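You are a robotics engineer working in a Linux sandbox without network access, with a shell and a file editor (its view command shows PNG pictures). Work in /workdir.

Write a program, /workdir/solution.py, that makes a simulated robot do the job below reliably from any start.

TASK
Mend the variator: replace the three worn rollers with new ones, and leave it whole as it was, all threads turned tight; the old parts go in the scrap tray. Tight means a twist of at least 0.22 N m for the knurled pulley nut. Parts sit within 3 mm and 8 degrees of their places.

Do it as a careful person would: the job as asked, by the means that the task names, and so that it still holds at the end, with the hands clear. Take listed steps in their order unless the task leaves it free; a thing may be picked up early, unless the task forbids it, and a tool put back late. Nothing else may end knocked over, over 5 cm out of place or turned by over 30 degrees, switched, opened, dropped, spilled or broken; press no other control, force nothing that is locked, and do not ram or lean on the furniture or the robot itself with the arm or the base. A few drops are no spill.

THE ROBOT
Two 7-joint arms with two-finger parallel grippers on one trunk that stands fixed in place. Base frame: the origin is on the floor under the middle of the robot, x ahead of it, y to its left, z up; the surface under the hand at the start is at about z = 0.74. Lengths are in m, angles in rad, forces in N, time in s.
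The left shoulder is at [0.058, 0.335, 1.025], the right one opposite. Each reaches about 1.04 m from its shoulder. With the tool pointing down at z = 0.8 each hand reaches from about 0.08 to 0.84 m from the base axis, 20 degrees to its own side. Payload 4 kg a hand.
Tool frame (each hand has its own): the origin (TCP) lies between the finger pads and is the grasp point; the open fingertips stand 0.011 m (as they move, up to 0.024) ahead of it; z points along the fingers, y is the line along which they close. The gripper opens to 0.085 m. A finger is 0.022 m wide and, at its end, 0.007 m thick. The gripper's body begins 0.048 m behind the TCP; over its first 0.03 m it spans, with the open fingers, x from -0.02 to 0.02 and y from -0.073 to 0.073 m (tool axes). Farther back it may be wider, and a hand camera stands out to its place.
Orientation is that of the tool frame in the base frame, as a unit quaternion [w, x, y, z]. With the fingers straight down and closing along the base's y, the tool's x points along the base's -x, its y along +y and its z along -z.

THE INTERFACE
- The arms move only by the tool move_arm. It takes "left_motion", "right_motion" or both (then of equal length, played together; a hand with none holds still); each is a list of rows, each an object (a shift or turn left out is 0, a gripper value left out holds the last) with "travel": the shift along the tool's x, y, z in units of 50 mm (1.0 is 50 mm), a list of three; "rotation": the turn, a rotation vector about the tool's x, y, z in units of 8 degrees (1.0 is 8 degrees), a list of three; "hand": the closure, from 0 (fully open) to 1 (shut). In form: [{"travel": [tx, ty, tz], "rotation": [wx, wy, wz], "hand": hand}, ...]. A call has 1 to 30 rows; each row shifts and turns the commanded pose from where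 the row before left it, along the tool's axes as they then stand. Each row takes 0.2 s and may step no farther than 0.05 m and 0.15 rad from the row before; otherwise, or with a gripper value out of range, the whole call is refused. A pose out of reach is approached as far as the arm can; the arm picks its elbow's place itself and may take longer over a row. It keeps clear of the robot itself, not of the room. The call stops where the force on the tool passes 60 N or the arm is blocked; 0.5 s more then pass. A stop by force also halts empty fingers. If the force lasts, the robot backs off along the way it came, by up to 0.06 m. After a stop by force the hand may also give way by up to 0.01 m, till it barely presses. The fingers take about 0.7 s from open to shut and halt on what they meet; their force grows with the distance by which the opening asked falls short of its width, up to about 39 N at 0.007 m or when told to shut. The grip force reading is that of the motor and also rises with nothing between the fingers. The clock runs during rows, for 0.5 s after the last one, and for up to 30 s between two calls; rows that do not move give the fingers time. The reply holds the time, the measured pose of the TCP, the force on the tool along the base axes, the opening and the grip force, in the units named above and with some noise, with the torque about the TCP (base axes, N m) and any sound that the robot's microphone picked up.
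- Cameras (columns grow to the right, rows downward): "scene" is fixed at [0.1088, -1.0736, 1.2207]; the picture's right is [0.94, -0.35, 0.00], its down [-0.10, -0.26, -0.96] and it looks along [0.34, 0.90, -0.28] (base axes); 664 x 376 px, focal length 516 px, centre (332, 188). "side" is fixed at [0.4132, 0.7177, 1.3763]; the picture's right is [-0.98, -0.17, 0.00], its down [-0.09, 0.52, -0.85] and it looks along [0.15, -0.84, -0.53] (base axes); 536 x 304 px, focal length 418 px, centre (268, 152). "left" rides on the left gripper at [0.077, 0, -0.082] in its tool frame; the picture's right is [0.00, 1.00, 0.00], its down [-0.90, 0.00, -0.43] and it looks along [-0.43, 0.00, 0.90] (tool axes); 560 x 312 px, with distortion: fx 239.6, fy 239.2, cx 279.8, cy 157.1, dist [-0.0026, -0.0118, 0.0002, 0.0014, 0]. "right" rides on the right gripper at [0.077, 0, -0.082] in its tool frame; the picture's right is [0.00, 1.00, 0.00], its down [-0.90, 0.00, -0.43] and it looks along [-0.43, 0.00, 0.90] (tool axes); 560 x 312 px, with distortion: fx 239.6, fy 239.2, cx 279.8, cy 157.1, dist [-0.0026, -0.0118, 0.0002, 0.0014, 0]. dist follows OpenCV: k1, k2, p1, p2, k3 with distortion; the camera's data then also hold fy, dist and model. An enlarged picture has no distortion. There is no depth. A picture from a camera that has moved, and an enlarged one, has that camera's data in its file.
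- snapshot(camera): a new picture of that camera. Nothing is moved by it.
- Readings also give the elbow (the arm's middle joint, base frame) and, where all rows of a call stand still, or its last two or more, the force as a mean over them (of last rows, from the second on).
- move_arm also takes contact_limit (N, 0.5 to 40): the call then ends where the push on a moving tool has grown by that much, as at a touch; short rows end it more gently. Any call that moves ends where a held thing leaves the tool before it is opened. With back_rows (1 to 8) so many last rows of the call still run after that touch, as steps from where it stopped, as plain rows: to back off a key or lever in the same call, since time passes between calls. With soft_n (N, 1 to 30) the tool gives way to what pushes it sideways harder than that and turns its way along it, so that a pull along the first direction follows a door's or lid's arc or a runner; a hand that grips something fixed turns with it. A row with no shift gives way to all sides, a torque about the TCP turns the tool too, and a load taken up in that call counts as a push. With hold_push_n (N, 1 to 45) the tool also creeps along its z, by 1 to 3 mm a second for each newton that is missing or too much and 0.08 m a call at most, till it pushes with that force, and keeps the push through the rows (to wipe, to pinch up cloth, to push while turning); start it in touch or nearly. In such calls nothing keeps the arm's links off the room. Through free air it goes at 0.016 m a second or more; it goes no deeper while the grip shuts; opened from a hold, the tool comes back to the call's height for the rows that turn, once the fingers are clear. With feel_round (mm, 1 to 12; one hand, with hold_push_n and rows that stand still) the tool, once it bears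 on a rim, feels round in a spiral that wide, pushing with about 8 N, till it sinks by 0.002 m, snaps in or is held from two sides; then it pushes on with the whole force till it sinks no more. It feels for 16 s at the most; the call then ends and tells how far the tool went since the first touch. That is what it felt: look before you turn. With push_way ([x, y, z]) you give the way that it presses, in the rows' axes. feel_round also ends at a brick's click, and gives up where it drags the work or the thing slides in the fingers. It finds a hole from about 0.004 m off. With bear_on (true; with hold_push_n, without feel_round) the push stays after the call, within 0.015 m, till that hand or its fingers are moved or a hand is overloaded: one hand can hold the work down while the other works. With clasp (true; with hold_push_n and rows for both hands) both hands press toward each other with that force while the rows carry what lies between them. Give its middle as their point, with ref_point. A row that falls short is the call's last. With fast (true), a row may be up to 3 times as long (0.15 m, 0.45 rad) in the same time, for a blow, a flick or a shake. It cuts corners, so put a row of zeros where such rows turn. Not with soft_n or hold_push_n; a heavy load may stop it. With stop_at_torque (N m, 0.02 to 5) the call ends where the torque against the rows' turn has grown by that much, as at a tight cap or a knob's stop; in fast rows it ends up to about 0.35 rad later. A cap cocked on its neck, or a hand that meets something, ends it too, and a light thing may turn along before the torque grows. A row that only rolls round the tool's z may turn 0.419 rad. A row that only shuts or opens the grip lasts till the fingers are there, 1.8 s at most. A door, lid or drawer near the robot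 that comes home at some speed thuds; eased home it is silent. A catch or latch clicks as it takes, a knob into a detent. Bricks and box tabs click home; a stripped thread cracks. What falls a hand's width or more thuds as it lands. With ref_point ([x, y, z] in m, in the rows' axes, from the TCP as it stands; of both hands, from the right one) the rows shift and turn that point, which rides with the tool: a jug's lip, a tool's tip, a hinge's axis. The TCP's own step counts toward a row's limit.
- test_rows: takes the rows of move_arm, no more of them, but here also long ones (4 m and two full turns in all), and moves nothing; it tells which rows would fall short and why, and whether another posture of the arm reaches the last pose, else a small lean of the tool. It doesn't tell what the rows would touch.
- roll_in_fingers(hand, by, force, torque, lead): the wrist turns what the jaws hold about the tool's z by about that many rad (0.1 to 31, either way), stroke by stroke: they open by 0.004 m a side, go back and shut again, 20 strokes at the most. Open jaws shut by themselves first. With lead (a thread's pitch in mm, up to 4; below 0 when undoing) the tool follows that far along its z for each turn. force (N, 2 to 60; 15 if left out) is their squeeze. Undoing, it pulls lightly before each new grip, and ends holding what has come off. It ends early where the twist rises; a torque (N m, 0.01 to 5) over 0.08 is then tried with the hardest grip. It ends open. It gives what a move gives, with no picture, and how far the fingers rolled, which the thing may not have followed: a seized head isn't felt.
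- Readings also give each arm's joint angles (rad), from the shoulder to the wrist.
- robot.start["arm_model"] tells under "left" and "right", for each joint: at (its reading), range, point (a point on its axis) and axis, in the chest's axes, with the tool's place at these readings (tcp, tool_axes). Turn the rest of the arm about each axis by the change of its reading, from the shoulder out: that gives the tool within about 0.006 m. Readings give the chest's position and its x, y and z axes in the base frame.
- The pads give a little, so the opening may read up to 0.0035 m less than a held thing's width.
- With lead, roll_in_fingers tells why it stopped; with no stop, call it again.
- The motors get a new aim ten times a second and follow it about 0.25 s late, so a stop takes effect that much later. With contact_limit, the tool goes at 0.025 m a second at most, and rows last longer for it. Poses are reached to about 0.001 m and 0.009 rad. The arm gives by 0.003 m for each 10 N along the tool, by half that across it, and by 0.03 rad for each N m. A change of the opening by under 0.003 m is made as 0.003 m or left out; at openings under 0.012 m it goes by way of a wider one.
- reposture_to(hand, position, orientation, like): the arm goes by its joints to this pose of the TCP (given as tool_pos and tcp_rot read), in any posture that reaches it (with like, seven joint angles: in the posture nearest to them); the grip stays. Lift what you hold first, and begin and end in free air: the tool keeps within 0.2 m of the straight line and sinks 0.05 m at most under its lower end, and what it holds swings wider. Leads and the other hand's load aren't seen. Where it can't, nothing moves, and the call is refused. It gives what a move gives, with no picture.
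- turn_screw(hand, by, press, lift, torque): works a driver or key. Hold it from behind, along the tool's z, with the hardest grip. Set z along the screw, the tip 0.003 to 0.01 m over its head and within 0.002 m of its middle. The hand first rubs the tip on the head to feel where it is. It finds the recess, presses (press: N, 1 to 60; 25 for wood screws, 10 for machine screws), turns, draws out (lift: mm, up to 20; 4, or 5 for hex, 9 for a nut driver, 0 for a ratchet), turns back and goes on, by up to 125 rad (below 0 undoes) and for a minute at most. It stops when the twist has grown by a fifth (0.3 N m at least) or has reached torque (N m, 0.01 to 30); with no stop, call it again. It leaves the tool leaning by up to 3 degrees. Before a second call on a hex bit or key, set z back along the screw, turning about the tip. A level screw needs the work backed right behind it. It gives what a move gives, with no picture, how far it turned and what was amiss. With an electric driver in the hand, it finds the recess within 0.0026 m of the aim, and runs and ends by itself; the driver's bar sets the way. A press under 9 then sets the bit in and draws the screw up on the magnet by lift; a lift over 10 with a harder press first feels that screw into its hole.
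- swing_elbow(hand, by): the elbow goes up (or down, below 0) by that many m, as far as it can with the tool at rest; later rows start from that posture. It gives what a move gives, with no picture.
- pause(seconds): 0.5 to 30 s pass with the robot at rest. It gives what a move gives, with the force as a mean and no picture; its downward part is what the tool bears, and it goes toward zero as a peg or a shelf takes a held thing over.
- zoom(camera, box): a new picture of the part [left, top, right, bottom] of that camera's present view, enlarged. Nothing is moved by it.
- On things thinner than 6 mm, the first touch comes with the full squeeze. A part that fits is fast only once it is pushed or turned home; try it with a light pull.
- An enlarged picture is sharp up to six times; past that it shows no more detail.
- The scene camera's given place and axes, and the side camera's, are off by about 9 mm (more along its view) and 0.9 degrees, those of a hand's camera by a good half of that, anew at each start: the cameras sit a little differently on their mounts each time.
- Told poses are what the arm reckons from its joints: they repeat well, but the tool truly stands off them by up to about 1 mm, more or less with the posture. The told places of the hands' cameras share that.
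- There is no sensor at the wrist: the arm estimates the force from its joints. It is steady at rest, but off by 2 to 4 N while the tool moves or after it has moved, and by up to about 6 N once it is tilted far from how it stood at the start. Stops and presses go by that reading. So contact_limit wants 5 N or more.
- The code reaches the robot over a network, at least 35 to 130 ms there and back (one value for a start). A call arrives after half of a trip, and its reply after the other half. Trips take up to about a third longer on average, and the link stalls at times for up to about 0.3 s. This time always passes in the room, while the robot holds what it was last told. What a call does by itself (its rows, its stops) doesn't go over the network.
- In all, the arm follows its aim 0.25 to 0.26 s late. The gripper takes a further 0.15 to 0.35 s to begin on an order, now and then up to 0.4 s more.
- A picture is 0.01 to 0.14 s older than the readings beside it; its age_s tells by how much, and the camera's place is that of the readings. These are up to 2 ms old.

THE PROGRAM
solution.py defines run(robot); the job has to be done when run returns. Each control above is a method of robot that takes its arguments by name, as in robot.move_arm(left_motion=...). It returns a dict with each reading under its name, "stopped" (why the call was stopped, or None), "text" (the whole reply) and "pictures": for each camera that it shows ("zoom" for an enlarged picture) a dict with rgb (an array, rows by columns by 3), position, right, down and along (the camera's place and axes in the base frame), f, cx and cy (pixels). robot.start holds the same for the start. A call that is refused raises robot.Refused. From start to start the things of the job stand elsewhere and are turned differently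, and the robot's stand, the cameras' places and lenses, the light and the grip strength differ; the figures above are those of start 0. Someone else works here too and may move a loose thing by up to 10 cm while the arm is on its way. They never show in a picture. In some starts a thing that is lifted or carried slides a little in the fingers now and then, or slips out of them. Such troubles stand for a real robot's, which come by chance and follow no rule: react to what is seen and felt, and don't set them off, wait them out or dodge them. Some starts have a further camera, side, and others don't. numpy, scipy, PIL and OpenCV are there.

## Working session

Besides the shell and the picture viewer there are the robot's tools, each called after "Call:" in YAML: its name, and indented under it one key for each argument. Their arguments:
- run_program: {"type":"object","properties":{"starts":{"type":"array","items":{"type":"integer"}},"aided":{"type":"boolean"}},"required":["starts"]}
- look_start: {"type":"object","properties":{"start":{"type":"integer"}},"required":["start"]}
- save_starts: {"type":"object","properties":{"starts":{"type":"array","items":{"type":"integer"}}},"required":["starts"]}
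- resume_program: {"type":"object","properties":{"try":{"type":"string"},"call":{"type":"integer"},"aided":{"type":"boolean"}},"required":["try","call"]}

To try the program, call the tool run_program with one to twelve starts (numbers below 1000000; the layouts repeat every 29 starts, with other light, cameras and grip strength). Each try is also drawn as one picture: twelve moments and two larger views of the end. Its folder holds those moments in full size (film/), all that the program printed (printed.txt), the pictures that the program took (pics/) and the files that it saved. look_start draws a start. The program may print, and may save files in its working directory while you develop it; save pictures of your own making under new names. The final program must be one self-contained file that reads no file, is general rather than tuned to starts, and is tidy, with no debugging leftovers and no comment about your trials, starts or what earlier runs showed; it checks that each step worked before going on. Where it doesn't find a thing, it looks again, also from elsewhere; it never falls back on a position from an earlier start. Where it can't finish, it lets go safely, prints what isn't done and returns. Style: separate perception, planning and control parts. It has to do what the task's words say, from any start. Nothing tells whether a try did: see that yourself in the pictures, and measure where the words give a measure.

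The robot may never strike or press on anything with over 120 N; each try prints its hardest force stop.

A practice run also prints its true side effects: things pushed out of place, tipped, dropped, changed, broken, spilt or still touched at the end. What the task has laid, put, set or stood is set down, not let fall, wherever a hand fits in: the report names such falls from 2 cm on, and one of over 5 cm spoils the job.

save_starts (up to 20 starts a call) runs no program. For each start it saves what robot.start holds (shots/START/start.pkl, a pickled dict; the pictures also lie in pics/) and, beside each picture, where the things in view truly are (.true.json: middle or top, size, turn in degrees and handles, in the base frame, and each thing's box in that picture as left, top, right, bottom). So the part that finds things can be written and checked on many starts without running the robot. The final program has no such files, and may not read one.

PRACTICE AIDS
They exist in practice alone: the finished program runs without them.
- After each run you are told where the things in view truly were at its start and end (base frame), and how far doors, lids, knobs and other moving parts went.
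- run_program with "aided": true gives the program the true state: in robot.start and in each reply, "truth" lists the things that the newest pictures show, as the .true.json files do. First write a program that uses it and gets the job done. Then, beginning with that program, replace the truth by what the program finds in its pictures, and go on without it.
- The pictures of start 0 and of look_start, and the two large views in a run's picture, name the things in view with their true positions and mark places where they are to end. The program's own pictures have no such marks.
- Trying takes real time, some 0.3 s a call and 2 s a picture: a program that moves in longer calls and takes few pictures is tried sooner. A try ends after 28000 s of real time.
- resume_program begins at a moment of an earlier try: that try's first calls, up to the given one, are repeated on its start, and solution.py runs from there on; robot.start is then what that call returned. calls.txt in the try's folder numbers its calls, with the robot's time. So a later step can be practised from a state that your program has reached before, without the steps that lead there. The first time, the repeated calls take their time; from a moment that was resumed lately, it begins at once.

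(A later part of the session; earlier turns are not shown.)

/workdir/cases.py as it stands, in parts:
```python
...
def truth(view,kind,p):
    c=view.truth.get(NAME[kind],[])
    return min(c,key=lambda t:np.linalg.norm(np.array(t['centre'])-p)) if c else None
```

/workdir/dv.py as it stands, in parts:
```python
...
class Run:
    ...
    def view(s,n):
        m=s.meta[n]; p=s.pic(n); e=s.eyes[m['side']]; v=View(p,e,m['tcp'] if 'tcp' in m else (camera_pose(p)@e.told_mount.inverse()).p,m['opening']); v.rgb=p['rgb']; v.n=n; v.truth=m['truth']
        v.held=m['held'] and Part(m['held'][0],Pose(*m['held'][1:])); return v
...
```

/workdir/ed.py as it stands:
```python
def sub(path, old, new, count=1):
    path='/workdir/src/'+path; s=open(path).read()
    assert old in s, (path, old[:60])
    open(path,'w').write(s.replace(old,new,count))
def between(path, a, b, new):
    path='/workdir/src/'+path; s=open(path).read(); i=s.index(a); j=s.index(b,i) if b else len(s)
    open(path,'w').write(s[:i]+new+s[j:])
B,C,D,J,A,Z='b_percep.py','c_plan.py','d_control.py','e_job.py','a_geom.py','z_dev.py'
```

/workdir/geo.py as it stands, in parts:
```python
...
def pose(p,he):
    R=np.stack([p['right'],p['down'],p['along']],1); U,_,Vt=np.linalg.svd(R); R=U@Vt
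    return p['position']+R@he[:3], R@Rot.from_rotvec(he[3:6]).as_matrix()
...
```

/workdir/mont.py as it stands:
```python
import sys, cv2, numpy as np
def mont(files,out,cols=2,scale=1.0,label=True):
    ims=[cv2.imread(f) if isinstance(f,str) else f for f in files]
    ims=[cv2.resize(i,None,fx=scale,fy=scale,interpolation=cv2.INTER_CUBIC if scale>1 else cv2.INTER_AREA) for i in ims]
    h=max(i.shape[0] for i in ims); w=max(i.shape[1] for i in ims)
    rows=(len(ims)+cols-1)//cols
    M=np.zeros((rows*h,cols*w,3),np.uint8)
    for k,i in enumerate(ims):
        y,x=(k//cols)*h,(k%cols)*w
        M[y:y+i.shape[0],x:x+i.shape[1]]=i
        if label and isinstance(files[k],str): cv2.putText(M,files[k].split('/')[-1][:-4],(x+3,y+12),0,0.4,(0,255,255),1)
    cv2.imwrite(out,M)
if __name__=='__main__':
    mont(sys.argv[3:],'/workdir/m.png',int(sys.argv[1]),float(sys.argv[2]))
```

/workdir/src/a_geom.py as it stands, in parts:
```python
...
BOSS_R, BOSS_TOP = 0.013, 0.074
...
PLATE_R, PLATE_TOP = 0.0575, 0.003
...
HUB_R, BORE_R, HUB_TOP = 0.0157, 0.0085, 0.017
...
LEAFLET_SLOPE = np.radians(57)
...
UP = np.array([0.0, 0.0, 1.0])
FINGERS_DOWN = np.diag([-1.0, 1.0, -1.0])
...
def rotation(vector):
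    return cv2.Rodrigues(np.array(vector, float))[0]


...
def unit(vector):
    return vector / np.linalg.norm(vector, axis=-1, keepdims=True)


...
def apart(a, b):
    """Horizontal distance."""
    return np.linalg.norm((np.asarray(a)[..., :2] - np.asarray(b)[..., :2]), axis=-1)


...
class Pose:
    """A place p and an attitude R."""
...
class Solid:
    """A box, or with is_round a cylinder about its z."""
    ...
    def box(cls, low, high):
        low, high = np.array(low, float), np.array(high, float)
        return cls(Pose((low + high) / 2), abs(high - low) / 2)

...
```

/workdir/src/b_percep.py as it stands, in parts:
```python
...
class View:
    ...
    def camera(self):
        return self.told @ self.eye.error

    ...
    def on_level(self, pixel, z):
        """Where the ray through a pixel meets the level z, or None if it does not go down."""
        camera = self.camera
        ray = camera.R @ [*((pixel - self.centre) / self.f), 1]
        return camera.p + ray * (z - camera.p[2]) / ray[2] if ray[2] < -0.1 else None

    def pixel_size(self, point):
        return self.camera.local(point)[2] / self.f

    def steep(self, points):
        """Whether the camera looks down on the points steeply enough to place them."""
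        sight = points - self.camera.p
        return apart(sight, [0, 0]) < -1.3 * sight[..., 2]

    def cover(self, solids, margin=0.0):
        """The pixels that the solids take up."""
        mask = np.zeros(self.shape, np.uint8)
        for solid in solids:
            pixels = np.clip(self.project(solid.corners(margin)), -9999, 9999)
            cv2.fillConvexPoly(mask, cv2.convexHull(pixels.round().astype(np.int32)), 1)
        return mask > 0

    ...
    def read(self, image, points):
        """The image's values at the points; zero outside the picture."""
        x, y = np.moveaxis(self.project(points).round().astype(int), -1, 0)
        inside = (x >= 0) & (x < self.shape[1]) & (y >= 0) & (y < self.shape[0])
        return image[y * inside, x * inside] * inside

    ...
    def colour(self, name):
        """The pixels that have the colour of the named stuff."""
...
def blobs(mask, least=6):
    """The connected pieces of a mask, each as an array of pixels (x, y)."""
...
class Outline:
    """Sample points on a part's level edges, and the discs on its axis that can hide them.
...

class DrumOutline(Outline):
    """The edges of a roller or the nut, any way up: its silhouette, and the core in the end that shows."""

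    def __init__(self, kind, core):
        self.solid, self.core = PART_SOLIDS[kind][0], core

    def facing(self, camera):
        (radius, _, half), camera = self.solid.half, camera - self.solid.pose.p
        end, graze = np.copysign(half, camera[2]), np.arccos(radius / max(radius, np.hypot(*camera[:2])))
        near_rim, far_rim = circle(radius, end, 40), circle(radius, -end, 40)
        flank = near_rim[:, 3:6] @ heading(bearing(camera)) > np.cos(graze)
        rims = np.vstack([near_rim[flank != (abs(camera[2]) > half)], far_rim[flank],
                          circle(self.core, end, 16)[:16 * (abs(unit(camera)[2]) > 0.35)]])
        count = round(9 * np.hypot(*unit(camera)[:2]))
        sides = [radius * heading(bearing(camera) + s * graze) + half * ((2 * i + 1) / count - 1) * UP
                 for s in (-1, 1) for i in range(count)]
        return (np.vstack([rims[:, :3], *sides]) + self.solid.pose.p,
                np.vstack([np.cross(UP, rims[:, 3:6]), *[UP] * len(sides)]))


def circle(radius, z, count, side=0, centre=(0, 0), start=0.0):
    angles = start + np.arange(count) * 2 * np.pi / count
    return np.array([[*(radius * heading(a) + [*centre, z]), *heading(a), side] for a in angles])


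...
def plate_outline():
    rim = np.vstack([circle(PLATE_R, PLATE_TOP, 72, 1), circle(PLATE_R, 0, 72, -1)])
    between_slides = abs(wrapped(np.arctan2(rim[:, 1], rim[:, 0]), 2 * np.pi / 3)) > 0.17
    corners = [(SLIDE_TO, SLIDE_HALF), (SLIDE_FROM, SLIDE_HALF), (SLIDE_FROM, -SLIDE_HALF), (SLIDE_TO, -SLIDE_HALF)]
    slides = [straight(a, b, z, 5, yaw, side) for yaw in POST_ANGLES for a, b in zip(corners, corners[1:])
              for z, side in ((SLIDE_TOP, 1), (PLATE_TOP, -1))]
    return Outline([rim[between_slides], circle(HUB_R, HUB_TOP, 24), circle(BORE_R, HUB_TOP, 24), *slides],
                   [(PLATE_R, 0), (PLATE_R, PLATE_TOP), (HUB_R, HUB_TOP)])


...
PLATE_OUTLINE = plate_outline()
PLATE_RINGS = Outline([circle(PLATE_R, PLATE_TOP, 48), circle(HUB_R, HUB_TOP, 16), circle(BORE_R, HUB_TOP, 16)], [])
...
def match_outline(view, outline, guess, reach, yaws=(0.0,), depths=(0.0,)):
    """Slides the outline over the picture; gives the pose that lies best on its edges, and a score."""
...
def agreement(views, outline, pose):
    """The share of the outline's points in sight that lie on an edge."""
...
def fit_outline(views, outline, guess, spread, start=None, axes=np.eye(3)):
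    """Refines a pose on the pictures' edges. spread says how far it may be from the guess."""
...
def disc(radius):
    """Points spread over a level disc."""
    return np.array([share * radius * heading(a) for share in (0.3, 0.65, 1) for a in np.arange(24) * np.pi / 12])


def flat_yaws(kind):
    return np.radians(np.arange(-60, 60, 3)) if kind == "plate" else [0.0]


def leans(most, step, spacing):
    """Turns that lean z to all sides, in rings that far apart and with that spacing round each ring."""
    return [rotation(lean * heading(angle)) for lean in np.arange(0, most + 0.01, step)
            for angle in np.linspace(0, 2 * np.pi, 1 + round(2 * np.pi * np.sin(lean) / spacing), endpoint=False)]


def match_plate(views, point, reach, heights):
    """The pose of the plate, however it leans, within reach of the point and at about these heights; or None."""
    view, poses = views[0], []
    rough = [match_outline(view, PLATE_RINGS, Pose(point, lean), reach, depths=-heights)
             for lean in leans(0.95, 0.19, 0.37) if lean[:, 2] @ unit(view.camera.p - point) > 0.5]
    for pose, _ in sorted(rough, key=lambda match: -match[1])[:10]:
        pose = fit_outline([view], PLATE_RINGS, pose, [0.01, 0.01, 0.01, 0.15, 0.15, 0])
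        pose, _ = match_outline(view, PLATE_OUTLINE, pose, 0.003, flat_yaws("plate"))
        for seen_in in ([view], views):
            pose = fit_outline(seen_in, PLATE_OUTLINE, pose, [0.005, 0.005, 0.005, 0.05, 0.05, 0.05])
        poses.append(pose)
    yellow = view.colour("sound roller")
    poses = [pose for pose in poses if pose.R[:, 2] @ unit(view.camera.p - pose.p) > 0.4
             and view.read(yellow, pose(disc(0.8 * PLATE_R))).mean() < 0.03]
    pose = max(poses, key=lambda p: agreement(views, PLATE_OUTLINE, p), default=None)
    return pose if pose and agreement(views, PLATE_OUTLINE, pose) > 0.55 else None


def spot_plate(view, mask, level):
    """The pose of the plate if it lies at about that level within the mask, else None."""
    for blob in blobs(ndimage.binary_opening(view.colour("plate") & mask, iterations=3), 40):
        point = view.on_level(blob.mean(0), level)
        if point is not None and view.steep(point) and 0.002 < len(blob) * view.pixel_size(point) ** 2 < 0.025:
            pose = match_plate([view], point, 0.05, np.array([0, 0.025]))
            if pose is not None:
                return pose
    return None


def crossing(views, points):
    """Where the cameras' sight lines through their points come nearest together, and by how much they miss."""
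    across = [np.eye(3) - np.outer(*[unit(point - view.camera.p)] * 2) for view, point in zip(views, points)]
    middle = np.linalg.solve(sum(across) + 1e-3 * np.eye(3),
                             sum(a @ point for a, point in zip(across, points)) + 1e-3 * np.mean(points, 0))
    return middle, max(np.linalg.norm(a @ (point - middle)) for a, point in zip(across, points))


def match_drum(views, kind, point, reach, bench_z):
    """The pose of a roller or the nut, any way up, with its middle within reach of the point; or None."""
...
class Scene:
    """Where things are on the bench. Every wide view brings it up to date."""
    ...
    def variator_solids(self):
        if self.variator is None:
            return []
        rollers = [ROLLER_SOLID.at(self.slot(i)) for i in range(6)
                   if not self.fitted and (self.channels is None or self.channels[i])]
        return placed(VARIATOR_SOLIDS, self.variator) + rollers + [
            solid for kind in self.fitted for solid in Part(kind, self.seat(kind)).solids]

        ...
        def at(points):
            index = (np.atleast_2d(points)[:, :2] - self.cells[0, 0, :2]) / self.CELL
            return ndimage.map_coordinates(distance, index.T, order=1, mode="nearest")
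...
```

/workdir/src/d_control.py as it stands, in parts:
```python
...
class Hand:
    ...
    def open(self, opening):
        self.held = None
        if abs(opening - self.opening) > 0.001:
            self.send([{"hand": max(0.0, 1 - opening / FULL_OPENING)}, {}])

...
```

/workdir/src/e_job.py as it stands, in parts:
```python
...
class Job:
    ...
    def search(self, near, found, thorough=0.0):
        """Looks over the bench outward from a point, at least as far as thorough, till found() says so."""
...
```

View /workdir/m.png

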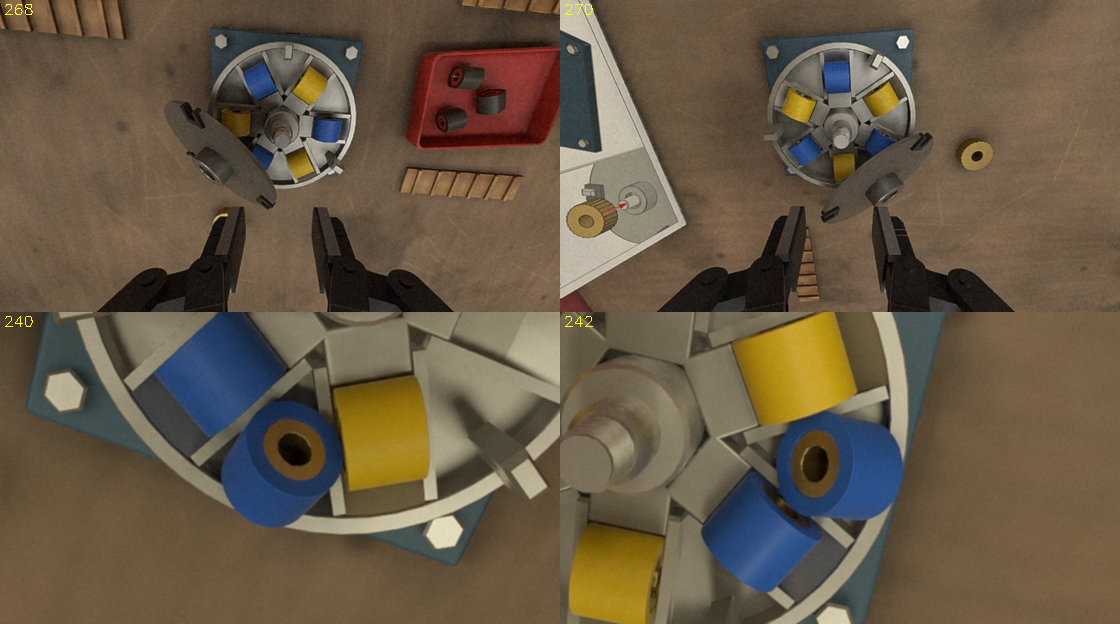

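```bash
cd /workdir; cat tp.py; cat > v_.py <<'EOF'
from dv import *
import time
r=Run('025_start72')
vs=[r.view(268),r.view(270)]
V=r.variator
for views in (vs, vs[::-1]):
    t=time.time()
    p=match_plate(views,V(BOSS_TOP*UP),0.085,np.linspace(-0.045,0.03,6))
    print(p and (p.p,p.R[:,2],agreement(views,PLATE_OUTLINE,p)), time.time()-t)
print(vs[0].truth['ramp plate'], [unit(v.camera.p-np.array([.628,.163,.82])) for v in vs])
EOF
python3 v_.py
```

```text
from dv import *
import time
st=pickle.load(open('shots/0/start.pkl','rb'))
def planner(scene,side='left'):
    reach=Reach(st['arm_model'][side],Pose(st['chest position'],np.array(st['chest axes']).T))
    return Planner(scene,reach,Run('023_start0').eyes['left'])
def axis(p,z):
    z=unit(np.array(z)); x=unit(np.cross(z,[1,0.1,0])); return Pose(p,np.stack([x,np.cross(z,x),z],1))
def mk(run,ch):
    s=Scene(); s.variator=Run(run).variator; s.bench_z=s.variator.p[2]; s.fitted=[]; s.channels=ch; return s
if __name__=='__main__':
  for run,p,z in (('023_start0',(0.6613,0.0224,0.8025),(-0.717,0.004,0.697)),('023_start1',(0.6339,0.1492,0.8028),(-0.287,0.498,0.819))):
    s=mk(run,None)
    i=min(range(6),key=lambda i:apart(s.slot(i).p,p)); 
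    ys=[j for j in range(6) if abs(wrapped(s.variator.yaw+SLOT_ANGLES[j]-np.pi/2,2*np.pi/3))<.1]
    s.channels=['sound roller' if j in ys else None for j in range(6)]
    part=Part('new roller',axis(p,z)); s.parts=[part]; pl=planner(s); t=time.time(); g=pl.any_grasp(part)
    print(run,g and (g.tool.p,np.degrees(g.tool.yaw),g.tool.tilt,g.opening,g.cost,g.tool.local(p),pl.room(line(g.hover,g.tool,.016),g.opening,but=part)),time.time()-t)
None 0.8223276138305664
None 0.6272027492523193
[{'name': 'ramp plate', 'centre': [0.628, 0.163, 0.82], 'size': [0.114, 0.115, 0.017], 'yaw': -101.0, 'tilt': 49, 'foot_top_z': [0.754, 0.886]}] [array([ 0.4172, -0.2214,  0.8815]), array([ 0.129 , -0.5034,  0.8544])]
```

```bash
cd /workdir; cat cases.py | cut -c1-260; grep -h -c "match_plate" runs/02[1-5]_*/log.txt | tr '\n' ' '; grep -h "match_plate" runs/02[2-5]_*/log.txt | grep " 0.0850 " | wc -l
```

```text
# collects (run, views, kind, guess, truth) from the logs
import re, glob, pickle, numpy as np
NAME={"new roller": "blue roller", "worn roller": "worn roller", "nut": "knurled pulley nut", "plate": "ramp plate"}
def cases(pattern, what='locate'):
    out=[]
    for f in sorted(glob.glob('/workdir/runs/'+pattern+'/log.txt')):
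        d=f.split('/')[-2]
        for l in open(f):
            m=re.search(r' '+what+r' (new roller|worn roller|nut|plate):P\(([^|]*)\|y([-\d.]+)( zaxis\[[^]]*\])?\) \[?V(\d+)(?:, V(\d+))?',l)
            if m:
                z=np.array(m[4][7:-1].split(),float) if m[4] else np.array([0,0,1.])
                out.append((d,[int(x) for x in (m[5],m[6]) if x],m[1],np.array(m[2].split(','),float),float(m[3]),z,l))
    return out
def truth(view,kind,p):
    c=view.truth.get(NAME[kind],[])
    return min(c,key=lambda t:np.linalg.norm(np.array(t['centre'])-p)) if c else None
1 8 0 2 2 6 0 4 0 1 0 0 7 0 0 1 0 3 0 0 3 1 0 7 0 3 0 0 0 0 0 0 0 0 0 0 1 1 3 0 3 0 8 0 3 6 4 2 25
```

```bash
cd /workdir; cat > mp.py <<'EOF'
# re-run all logged match_plate calls offline
from dv import *
import re, glob, time, sys
from multiprocessing import Pool
def one(c):
    d,ns,p,reach,hs=c
    r=Run(d); views=[r.view(n) for n in ns]
    t=time.time(); pose=match_plate(views,p,reach,hs); dt=time.time()-t
    tr=views[-1].truth.get('ramp plate') or views[0].truth.get('ramp plate')
    s=f"{d} {ns} r{reach} "
    if tr: s+=f"true {tr[0]['centre']} t{tr[0]['tilt']} off {apart(tr[0]['centre'],p):.3f} "
    if pose is None: return s+'NONE'+(' MISS' if tr and apart(tr[0]['centre'],p)<reach else '')
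    e=np.linalg.norm(pose(0.0085*UP)-tr[0]['centre']) if tr else 9
    return s+f"err {e*1000:.1f} tilt {np.degrees(np.arccos(pose.R[2,2])):.0f} ag {agreement(views,PLATE_OUTLINE,pose):.2f} {dt:.1f}s"+(' GHOST '+str(pose.p) if e>0.02 else '')
cs=[]
for f in sorted(glob.glob('runs/02[2-9]_*/log.txt')):
    for l in open(f):
        m=re.search(r'match_plate \[V(\d+)(?:, V(\d+))?\] \[([^]]*)\] ([\d.]+) \[([^]]*)\]',l)
        if m: cs.append((f.split('/')[1],[int(x) for x in (m[1],m[2]) if x],np.array(m[3].split(),float),float(m[4]),np.array(m[5].split(),float)))
with Pool(2) as P: out=P.map(one,cs)
print(len(out),'cases',sum('NONE' in o for o in out),'none')
for o in out:
    if 'MISS' in o or 'GHOST' in o or len(sys.argv)>1: print(o)
EOF
python3 mp.py; cp src/b_percep.py /tmp/b0.py; sed -i 's/unit(view.camera.p - point) > 0.5\]/unit(view.camera.p - point) > 0.15]/; s/unit(view.camera.p - pose.p) > 0.4$/unit(view.camera.p - pose.p) > 0.12/' src/b_percep.py; diff /tmp/b0.py src/b_percep.py | wc -l; python3 mp.py
```

```text
80 cases 41 none
022_start1 [479, 481] r0.025 true [0.444, 0.078, 0.748] t180 off 0.002 NONE MISS
022_start1 [487, 489] r0.025 true [0.444, 0.078, 0.748] t180 off 0.002 NONE MISS
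022_start22 [93] r0.05 true [0.61, 0.06, 0.83] t0 off 0.613 err 635.2 tilt 57 ag 0.62 0.7s GHOST [0.0417 0.3433 0.7622]
023_start0 [111] r0.05 true [0.697, 0.215, 0.748] t180 off 0.002 NONE MISS
023_start0 [111] r0.05 true [0.697, 0.215, 0.748] t180 off 1.031 err 1010.8 tilt 39 ag 0.77 0.5s GHOST [ 0.4195 -0.761   0.7705]
023_start5 [84, 86] r0.085 true [0.587, 0.191, 0.793] t57 off 0.084 NONE MISS
023_start5 [95, 97] r0.085 true [0.587, 0.191, 0.793] t57 off 0.084 NONE MISS
023_start5 [109, 111] r0.085 true [0.587, 0.191, 0.793] t57 off 0.084 NONE MISS
025_start72 [268, 270] r0.085 true [0.628, 0.163, 0.82] t49 off 0.061 NONE MISS
025_start72 [276] r0.05 true [0.628, 0.163, 0.82] t49 off 0.125 err 137.9 tilt 30 ag 0.59 0.9s GHOST [0.6129 0.0612 0.7238]
8
80 cases 37 none
022_start1 [479, 481] r0.025 true [0.444, 0.078, 0.748] t180 off 0.002 NONE MISS
022_start1 [487, 489] r0.025 true [0.444, 0.078, 0.748] t180 off 0.002 NONE MISS
022_start1 [497] r0.05 true [0.444, 0.078, 0.748] t180 off 0.522 err 544.1 tilt 28 ag 0.77 1.3s GHOST [0.1212 0.5122 0.7348]
022_start19 [96] r0.05 true [0.66, 0.21, 0.83] t0 off 0.564 err 568.6 tilt 62 ag 0.63 0.6s GHOST [0.1432 0.4366 0.7798]
022_start22 [89] r0.05 true [0.61, 0.06, 0.83] t0 off 0.535 err 502.1 tilt 39 ag 0.56 0.7s GHOST [0.1616 0.2526 0.7227]
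022_start22 [93] r0.05 true [0.61, 0.06, 0.83] t0 off 0.613 err 635.2 tilt 57 ag 0.62 0.7s GHOST [0.0417 0.3433 0.7622]
023_start0 [111] r0.05 true [0.697, 0.215, 0.748] t180 off 0.002 NONE MISS
023_start0 [111] r0.05 true [0.697, 0.215, 0.748] t180 off 1.031 err 1005.8 tilt 6 ag 0.73 0.6s GHOST [ 0.4107 -0.7501  0.7468]
023_start5 [84, 86] r0.085 true [0.587, 0.191, 0.793] t57 off 0.084 NONE MISS
023_start5 [95, 97] r0.085 true [0.587, 0.191, 0.793] t57 off 0.084 NONE MISS
023_start5 [109, 111] r0.085 true [0.587, 0.191, 0.793] t57 off 0.084 NONE MISS
025_start72 [268, 270] r0.085 true [0.628, 0.163, 0.82] t49 off 0.061 NONE MISS
025_start72 [272] r0.05 true [0.628, 0.163, 0.82] t49 off 0.100 err 146.7 tilt 32 ag 0.68 0.6s GHOST [0.684  0.2805 0.7466]
025_start72 [276] r0.05 true [0.628, 0.163, 0.82] t49 off 0.125 err 137.9 tilt 30 ag 0.59 0.5s GHOST [0.6129 0.0612 0.7238]
```

```bash
cd /workdir; cp /tmp/b0.py src/b_percep.py; grep -m1 "leaflet P" runs/025_start72/log.txt | cut -c1-250; cat > sp.py <<'EOF'
# re-run all logged spot_plate calls offline
from dv import *
import re, glob, time, sys
from multiprocessing import Pool
def scene_of(d):
    r=Run(d); s=Scene(); s.variator=r.variator; s.bench_z=s.variator.p[2]; s.fitted=[]
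    m=re.findall(r'leaflet P\(([^|]*)\|y([-\d.]+)',open(r.d+'/log.txt').read())
    if m:
        p,y=m[-1]; s.leaflet=Solid.box([0,-.5,0],[.3,.5,.33]).at(Pose(np.array(p.split(','),float),rotation(np.radians(float(y))*UP)@rotation([0,np.pi/2-LEAFLET_SLOPE,0])))
    return r,s
def one(c):
    d,n=c
    r,s=scene_of(d); v=r.view(n)
    tall=s.variator_solids()+([s.leaflet] if s.leaflet else [])
    t=time.time(); pose=spot_plate(v,~v.hidden&~v.cover(tall,0.002),s.bench_z); dt=time.time()-t
    tr=v.truth.get('ramp plate')
    o=f"{d} {n} "
    if tr: o+=f"true {tr[0]['centre']} t{tr[0]['tilt']} "
    if pose is None:
        vis=tr and apart(tr[0]['centre'],s.variator.p)>0.02 and v.read(~v.hidden,np.array(tr[0]['centre'])+disc(.05)).mean()>.8 and v.steep(np.array(tr[0]['centre']))
        return o+'NONE'+(' MISS' if vis else '')
    e=np.linalg.norm(pose(0.0085*UP)-tr[0]['centre']) if tr else 9
    pts=pose(disc(.8*PLATE_R))
    col=' '.join(f"{k[:5]} {v.read(v.colour(k),pts).mean():.2f}" for k in ('plate','bench','foot','cradle'))+f" vis {v.read(~v.hidden,pts).mean():.2f}"
    return o+f"err {e*1000:.1f} tilt {np.degrees(np.arccos(pose.R[2,2])):.0f} ag {agreement([v],PLATE_OUTLINE,pose):.2f} {dt:.1f}s {col}"+(' GHOST '+str(pose.p) if e>0.03 else '')
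if __name__=='__main__':
    cs=[]
    for f in sorted(glob.glob('runs/02[2-9]_*/log.txt')+glob.glob('runs/03*/log.txt')):
        for l in open(f):
            m=re.search(r'spot_plate V(\d+)',l)
            if m: cs.append((f.split('/')[1],int(m[1])))
    cs+=[('025_start72',n) for n in Run('025_start72').meta if 284<n<308]
    with Pool(2) as P: out=P.map(one,cs)
    print(len(out),'cases',sum('NONE' in o for o in out),'none')
    for o in out:
        if 'MISS' in o or 'GHOST' in o or len(sys.argv)>1 and 'NONE' not in o: print(o)
EOF
sed -i 's/np.array(\[0, 0.025\]))/np.arange(0, 0.08, 0.025))/' src/b_percep.py; python3 sp.py all
```

```text
55 cases 25 none
022_start0 74 true [0.515, 0.023, 0.748] t180 err 11.9 tilt 5 ag 0.60 0.8s plate 1.00 bench 0.00 foot 0.00 cradl 0.00 vis 1.00
022_start1 470 true [0.444, 0.078, 0.748] t180 err 10.1 tilt 6 ag 0.67 0.9s plate 0.79 bench 0.00 foot 0.00 cradl 0.00 vis 0.79
022_start1 483 true [0.444, 0.078, 0.748] t180 err 7.8 tilt 8 ag 0.66 0.6s plate 1.00 bench 0.00 foot 0.00 cradl 0.00 vis 1.00
022_start1 491 true [0.444, 0.078, 0.748] t180 err 9.0 tilt 6 ag 0.66 1.6s plate 1.00 bench 0.00 foot 0.00 cradl 0.00 vis 1.00
022_start1 493 true [0.444, 0.078, 0.748] t180 err 11.3 tilt 4 ag 0.68 0.5s plate 1.00 bench 0.00 foot 0.00 cradl 0.00 vis 1.00
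022_start1 495 true [0.444, 0.078, 0.748] t180 err 5.2 tilt 12 ag 0.67 0.6s plate 0.96 bench 0.00 foot 0.00 cradl 0.00 vis 0.96
022_start1 497 true [0.444, 0.078, 0.748] t180 err 457.0 tilt 48 ag 0.60 0.5s plate 0.26 bench 0.00 foot 0.00 cradl 0.00 vis 0.26 GHOST [0.1408 0.4205 0.7835]
022_start14 231 true [0.564, 0.319, 0.748] t0 err 0.6 tilt 0 ag 1.00 1.0s plate 1.00 bench 0.00 foot 0.00 cradl 0.00 vis 1.00
022_start14 254 true [0.563, 0.319, 0.748] t0 err 0.5 tilt 0 ag 1.00 1.0s plate 1.00 bench 0.00 foot 0.00 cradl 0.00 vis 1.00
022_start17 377 true [0.555, 0.156, 0.78] t35 err 8.7 tilt 34 ag 0.86 0.9s plate 1.00 bench 0.00 foot 0.00 cradl 0.00 vis 1.00
022_start22 91 true [0.61, 0.06, 0.83] t0 err 459.5 tilt 20 ag 0.66 0.6s plate 0.39 bench 0.00 foot 0.00 cradl 0.00 vis 0.75 GHOST [1.0515 0.1701 0.7605]
022_start22 93 true [0.61, 0.06, 0.83] t0 err 649.4 tilt 61 ag 0.56 1.5s plate 0.90 bench 0.00 foot 0.00 cradl 0.00 vis 0.90 GHOST [0.033  0.3541 0.7596]
022_start27 113 true [0.694, 0.317, 0.748] t180 err 9.6 tilt 6 ag 0.61 0.7s plate 1.00 bench 0.00 foot 0.00 cradl 0.00 vis 1.00
023_start0 111 true [0.697, 0.215, 0.748] t180 NONE MISS
023_start20 102 true [0.524, 0.151, 0.758] t9 err 456.5 tilt 50 ag 0.76 0.6s plate 0.40 bench 0.00 foot 0.00 cradl 0.00 vis 0.51 GHOST [ 0.9225 -0.0822  0.7355]
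023_start27 105 true [0.553, 0.096, 0.757] t9 err 1.8 tilt 9 ag 0.99 1.8s plate 1.00 bench 0.00 foot 0.00 cradl 0.00 vis 1.00
023_start5 113 true [0.587, 0.191, 0.793] t57 err 2.4 tilt 55 ag 0.95 0.7s plate 0.99 bench 0.00 foot 0.00 cradl 0.00 vis 1.00
024_start1 499 true [0.419, 0.026, 0.748] t0 err 2.2 tilt 0 ag 1.00 1.9s plate 1.00 bench 0.00 foot 0.00 cradl 0.00 vis 1.00
025_start65 83 true [0.532, 0.097, 0.748] t0 err 1.3 tilt 2 ag 0.99 1.4s plate 1.00 bench 0.00 foot 0.00 cradl 0.00 vis 1.00
025_start67 128 true [0.497, 0.106, 0.756] t8 err 1.2 tilt 9 ag 0.98 0.9s plate 1.00 bench 0.00 foot 0.00 cradl 0.00 vis 1.00
025_start69 234 true [0.609, 0.322, 0.748] t0 err 2.3 tilt 0 ag 0.97 0.5s plate 1.00 bench 0.00 foot 0.00 cradl 0.00 vis 1.00
025_start69 257 true [0.609, 0.322, 0.748] t0 err 1.6 tilt 0 ag 0.98 1.0s plate 1.00 bench 0.00 foot 0.00 cradl 0.00 vis 1.00
025_start69 284 true [0.607, 0.322, 0.748] t0 err 1.6 tilt 1 ag 0.96 1.6s plate 1.00 bench 0.00 foot 0.00 cradl 0.00 vis 1.00
025_start71 89 true [0.548, 0.09, 0.754] t6 err 2.0 tilt 6 ag 1.00 0.8s plate 1.00 bench 0.00 foot 0.00 cradl 0.00 vis 1.00
025_start72 245 true [0.589, 0.212, 0.758] t9 err 4.9 tilt 9 ag 0.95 0.6s plate 0.64 bench 0.00 foot 0.00 cradl 0.00 vis 0.64
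025_start72 272 true [0.628, 0.163, 0.82] t49 err 29.6 tilt 42 ag 0.67 0.5s plate 0.88 bench 0.04 foot 0.00 cradl 0.00 vis 0.94
025_start72 274 true [0.628, 0.163, 0.82] t49 NONE MISS
025_start72 276 true [0.628, 0.163, 0.82] t49 err 510.5 tilt 27 ag 0.65 0.6s plate 0.33 bench 0.00 foot 0.38 cradl 0.00 vis 0.71 GHOST [1.1259 0.072  0.7519]
025_start73 107 true [0.559, 0.081, 0.78] t35 err 1.8 tilt 35 ag 1.00 0.5s plate 1.00 bench 0.00 foot 0.00 cradl 0.00 vis 1.00
025_start9 88 true [0.613, 0.18, 0.754] t5 err 1.5 tilt 5 ag 0.99 0.6s plate 1.00 bench 0.00 foot 0.00 cradl 0.00 vis 1.00
025_start72 286 true [0.628, 0.163, 0.82] t49 NONE MISS
025_start72 288 true [0.628, 0.163, 0.82] t49 NONE MISS
025_start72 290 true [0.628, 0.163, 0.82] t49 err 527.5 tilt 24 ag 0.69 0.6s plate 0.32 bench 0.00 foot 0.25 cradl 0.00 vis 0.57 GHOST [1.1445 0.0616 0.7421]
025_start72 300 true [0.628, 0.163, 0.82] t49 err 434.0 tilt 46 ag 0.69 0.6s plate 0.14 bench 0.00 foot 0.00 cradl 0.00 vis 0.14 GHOST [ 0.9302 -0.1305  0.7364]
```

```bash
cd /workdir; grep -m3 "leaflet" runs/025_start72/log.txt | cut -c1-250; for d in runs/02[45]_*; do echo -n "$(basename $d):$(grep -c 'leaflet P' $d/log.txt)/$(grep -c 'leaflet None' $d/log.txt) "; done
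```

```text
  29.0 #17     note V17 [new roller] tray P(0.6915,-0.0874,0.7396|y97.3) leaflet [0.8761 0.1166 0.7396] new[0.57  0.015] new[0.55  0.088] new[0.629 0.212] (0.1s)
  35.6 #19     note V19 [] tray P(0.6888,-0.0899,0.7396|y96.9) leaflet [0.8761 0.1166 0.7396] new[0.57  0.015] new[0.55  0.088] new[0.623 0.205] (0.1s)
  37.3 #21     note V21 [] tray P(0.6888,-0.0899,0.7396|y96.9) leaflet [0.8761 0.1166 0.7396] new[0.57  0.015] new[0.55  0.088] new[0.623 0.205] (0.1s)
024_start0:0/1 024_start1:0/1 024_start12:0/0 024_start14:0/0 024_start17:0/1 024_start21:0/1 024_start23:0/0 024_start25:0/1 024_start27:0/1 024_start4:0/0 024_start6:0/0 024_start9:0/0 025_start25:0/1 025_start64:0/0 025_start65:0/1 025_start66:0/1 025_start67:0/0 025_start68:0/1 025_start69:0/0 025_start70:0/1 025_start71:0/0 025_start72:0/0 025_start73:0/0 025_start9:0/1 
```

```bash
cd /workdir; cat > e_.py <<'EOF'
from ed import *
sub(B, '''class DrumOutline(Outline):''', '''class TwoSided(Outline):
    """An outline that is another one from below."""

    def __init__(self, top, underside):
        super().__init__([top.edges], top.discs)
        self.underside = underside

    def facing(self, camera):
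        return super().facing(camera) if camera[2] > 0 else self.underside.facing(camera)


class DrumOutline(Outline):''')
sub(B, '''    return Outline([rim[between_slides], circle(HUB_R, HUB_TOP, 24), circle(BORE_R, HUB_TOP, 24), *slides],
                   [(PLATE_R, 0), (PLATE_R, PLATE_TOP), (HUB_R, HUB_TOP)])''',
'''    top = Outline([rim[between_slides], circle(HUB_R, HUB_TOP, 24), circle(BORE_R, HUB_TOP, 24), *slides],
                  [(PLATE_R, 0), (PLATE_R, PLATE_TOP), (HUB_R, HUB_TOP)])
    return TwoSided(top, Outline([circle(PLATE_R, 0, 72, 1), circle(PLATE_R, PLATE_TOP, 72, -1),
                                  circle(BORE_R, 0, 36)], []))''')
between(B, 'def match_plate(', 'def crossing(', '''def match_plate(views, point, reach, heights):
    """The pose of the plate, however it lies, within reach of the point and at about these heights; or None."""
    view, poses = views[0], []
    rough = [match_outline(view, PLATE_RINGS, Pose(point, lean), reach, depths=-heights)
             for lean in leans(0.95, 0.19, 0.37) if lean[:, 2] @ unit(view.camera.p - point) > 0.5]
    for pose, _ in sorted(rough, key=lambda match: -match[1])[:10]:
        pose = fit_outline([view], PLATE_RINGS, pose, [0.01, 0.01, 0.01, 0.15, 0.15, 0])
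        for start, loose in ((match_outline(view, PLATE_OUTLINE, pose, 0.003, flat_yaws("plate"))[0], 0.05),
                             (pose @ Pose(PLATE_TOP * UP, FINGERS_DOWN), 0.15)):
            for seen_in in ([view], views):
                start = fit_outline(seen_in, PLATE_OUTLINE, start, [0.005, 0.005, 0.005, loose, loose, 0.05])
            poses.append(start)
    grey, yellow = view.colour("plate"), view.colour("sound roller")

    def merit(pose):
        """The plain underside is easier to match than the top, so it has to match better."""
        face, facing = pose(disc(0.8 * PLATE_R)), pose.R[:, 2] @ unit(view.camera.p - pose.p)
        if abs(facing) < 0.4 or view.read(yellow, face).mean() > 0.03 \\
                or view.read(grey, face).mean() < max(0.5, 0.8 * view.read(~view.hidden, face).mean()):
            return 0.0
        return agreement(views, PLATE_OUTLINE, pose) - 0.17 * (facing < 0)

    pose = max(poses, key=merit, default=None)
    return pose if pose and merit(pose) > 0.55 else None


def spot_plate(view, mask, level):
    """The pose of the plate if it shows within the mask, lying at that level or leaning on something; else None."""
    for blob in blobs(ndimage.binary_opening(view.colour("plate") & mask, iterations=3), 40):
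        point = view.on_level(blob.mean(0), level)
        if point is not None and view.steep(point) and 0.002 < len(blob) * view.pixel_size(point) ** 2 < 0.025:
            pose = match_plate([view], point, 0.05, np.arange(0, 0.08, 0.025))
            if pose is not None:
                return pose
    return None


''')
EOF
python3 e_.py; cat > e_.py <<'EOF'
s=open('sp.py').read()
s=s.replace("""m=re.findall(r'leaflet P\\(([^|]*)\\|y([-\\d.]+)',""","""m=re.findall(r'leaflet \\[([^]]*)\\]()',""").replace("np.array(p.split(','),float),rotation(np.radians(float(y))*UP)@","np.array(p.split(),float),")
s=s.replace("""    if m:
        p,y""","""    if m:
        p,y""")
open('sp.py','w').write(s)
EOF
python3 e_.py; python3 sp.py all | cut -c1-130; python3 mp.py
```

```text
55 cases 28 none
022_start0 74 true [0.515, 0.023, 0.748] t180 err 0.7 tilt 179 ag 0.98 0.7s plate 1.00 bench 0.00 foot 0.00 cradl 0.00 vis 1.00
022_start1 470 true [0.444, 0.078, 0.748] t180 err 1.5 tilt 179 ag 0.99 0.6s plate 0.81 bench 0.00 foot 0.00 cradl 0.00 vis 0.81
022_start1 483 true [0.444, 0.078, 0.748] t180 err 1.2 tilt 180 ag 1.00 0.7s plate 1.00 bench 0.00 foot 0.00 cradl 0.00 vis 1.00
022_start1 491 true [0.444, 0.078, 0.748] t180 err 1.7 tilt 180 ag 0.99 0.7s plate 1.00 bench 0.00 foot 0.00 cradl 0.00 vis 1.00
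022_start1 493 true [0.444, 0.078, 0.748] t180 err 1.0 tilt 180 ag 0.98 0.6s plate 1.00 bench 0.00 foot 0.00 cradl 0.00 vis 1.00
022_start1 495 true [0.444, 0.078, 0.748] t180 err 10.1 tilt 179 ag 0.98 0.7s plate 0.94 bench 0.00 foot 0.00 cradl 0.00 vis 0.94
022_start14 231 true [0.564, 0.319, 0.748] t0 err 0.6 tilt 0 ag 1.00 0.8s plate 1.00 bench 0.00 foot 0.00 cradl 0.00 vis 1.00
022_start14 254 true [0.563, 0.319, 0.748] t0 err 0.5 tilt 0 ag 1.00 0.7s plate 1.00 bench 0.00 foot 0.00 cradl 0.00 vis 1.00
022_start17 377 true [0.555, 0.156, 0.78] t35 err 8.7 tilt 34 ag 0.86 0.7s plate 1.00 bench 0.00 foot 0.00 cradl 0.00 vis 1.00
022_start22 93 true [0.61, 0.06, 0.83] t0 err 649.4 tilt 61 ag 0.56 0.6s plate 0.90 bench 0.00 foot 0.00 cradl 0.00 vis 0.90 GHOST
022_start27 113 true [0.694, 0.317, 0.748] t180 err 1.0 tilt 180 ag 0.97 0.7s plate 1.00 bench 0.00 foot 0.00 cradl 0.00 vis 1.00
023_start0 111 true [0.697, 0.215, 0.748] t180 err 1.3 tilt 180 ag 0.86 0.7s plate 1.00 bench 0.00 foot 0.00 cradl 0.00 vis 1.00
023_start20 102 true [0.524, 0.151, 0.758] t9 err 1.6 tilt 9 ag 0.99 0.7s plate 0.96 bench 0.00 foot 0.00 cradl 0.00 vis 1.00
023_start27 105 true [0.553, 0.096, 0.757] t9 err 1.8 tilt 9 ag 0.99 1.2s plate 1.00 bench 0.00 foot 0.00 cradl 0.00 vis 1.00
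023_start5 113 true [0.587, 0.191, 0.793] t57 err 2.4 tilt 55 ag 0.95 0.7s plate 0.99 bench 0.00 foot 0.00 cradl 0.00 vis 1.00
024_start1 499 true [0.419, 0.026, 0.748] t0 err 2.2 tilt 0 ag 1.00 1.3s plate 1.00 bench 0.00 foot 0.00 cradl 0.00 vis 1.00
025_start65 83 true [0.532, 0.097, 0.748] t0 err 1.3 tilt 2 ag 0.99 1.2s plate 1.00 bench 0.00 foot 0.00 cradl 0.00 vis 1.00
025_start67 128 true [0.497, 0.106, 0.756] t8 err 1.2 tilt 9 ag 0.98 0.7s plate 1.00 bench 0.00 foot 0.00 cradl 0.00 vis 1.00
025_start69 234 true [0.609, 0.322, 0.748] t0 err 2.3 tilt 0 ag 0.97 0.7s plate 1.00 bench 0.00 foot 0.00 cradl 0.00 vis 1.00
025_start69 257 true [0.609, 0.322, 0.748] t0 err 1.6 tilt 0 ag 0.98 0.7s plate 1.00 bench 0.00 foot 0.00 cradl 0.00 vis 1.00
025_start69 284 true [0.607, 0.322, 0.748] t0 err 1.6 tilt 1 ag 0.96 1.2s plate 1.00 bench 0.00 foot 0.00 cradl 0.00 vis 1.00
025_start71 89 true [0.548, 0.09, 0.754] t6 err 2.0 tilt 6 ag 1.00 0.6s plate 1.00 bench 0.00 foot 0.00 cradl 0.00 vis 1.00
025_start72 245 true [0.589, 0.212, 0.758] t9 err 4.9 tilt 9 ag 0.95 0.6s plate 0.64 bench 0.00 foot 0.00 cradl 0.00 vis 0.64
025_start72 272 true [0.628, 0.163, 0.82] t49 err 29.6 tilt 42 ag 0.67 0.7s plate 0.88 bench 0.04 foot 0.00 cradl 0.00 vis 0.94
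025_start72 274 true [0.628, 0.163, 0.82] t49 NONE MISS
025_start72 276 true [0.628, 0.163, 0.82] t49 err 17.4 tilt 48 ag 0.90 0.6s plate 0.79 bench 0.01 foot 0.00 cradl 0.00 vis 0.86
025_start73 107 true [0.559, 0.081, 0.78] t35 err 1.8 tilt 35 ag 1.00 0.6s plate 1.00 bench 0.00 foot 0.00 cradl 0.00 vis 1.00
025_start9 88 true [0.613, 0.18, 0.754] t5 err 1.5 tilt 5 ag 0.99 0.6s plate 1.00 bench 0.00 foot 0.00 cradl 0.00 vis 1.00
025_start72 286 true [0.628, 0.163, 0.82] t49 NONE MISS
025_start72 288 true [0.628, 0.163, 0.82] t49 NONE MISS
80 cases 39 none
022_start22 [93] r0.05 true [0.61, 0.06, 0.83] t0 off 0.613 err 635.2 tilt 57 ag 0.62 0.6s GHOST [0.0417 0.3433 0.7622]
023_start0 [111] r0.05 true [0.697, 0.215, 0.748] t180 off 1.031 err 1034.2 tilt 18 ag 0.67 0.5s GHOST [ 0.3739 -0.7701  0.7495]
023_start5 [84, 86] r0.085 true [0.587, 0.191, 0.793] t57 off 0.084 NONE MISS
023_start5 [95, 97] r0.085 true [0.587, 0.191, 0.793] t57 off 0.084 NONE MISS
023_start5 [109, 111] r0.085 true [0.587, 0.191, 0.793] t57 off 0.084 NONE MISS
025_start72 [268, 270] r0.085 true [0.628, 0.163, 0.82] t49 off 0.061 NONE MISS
```

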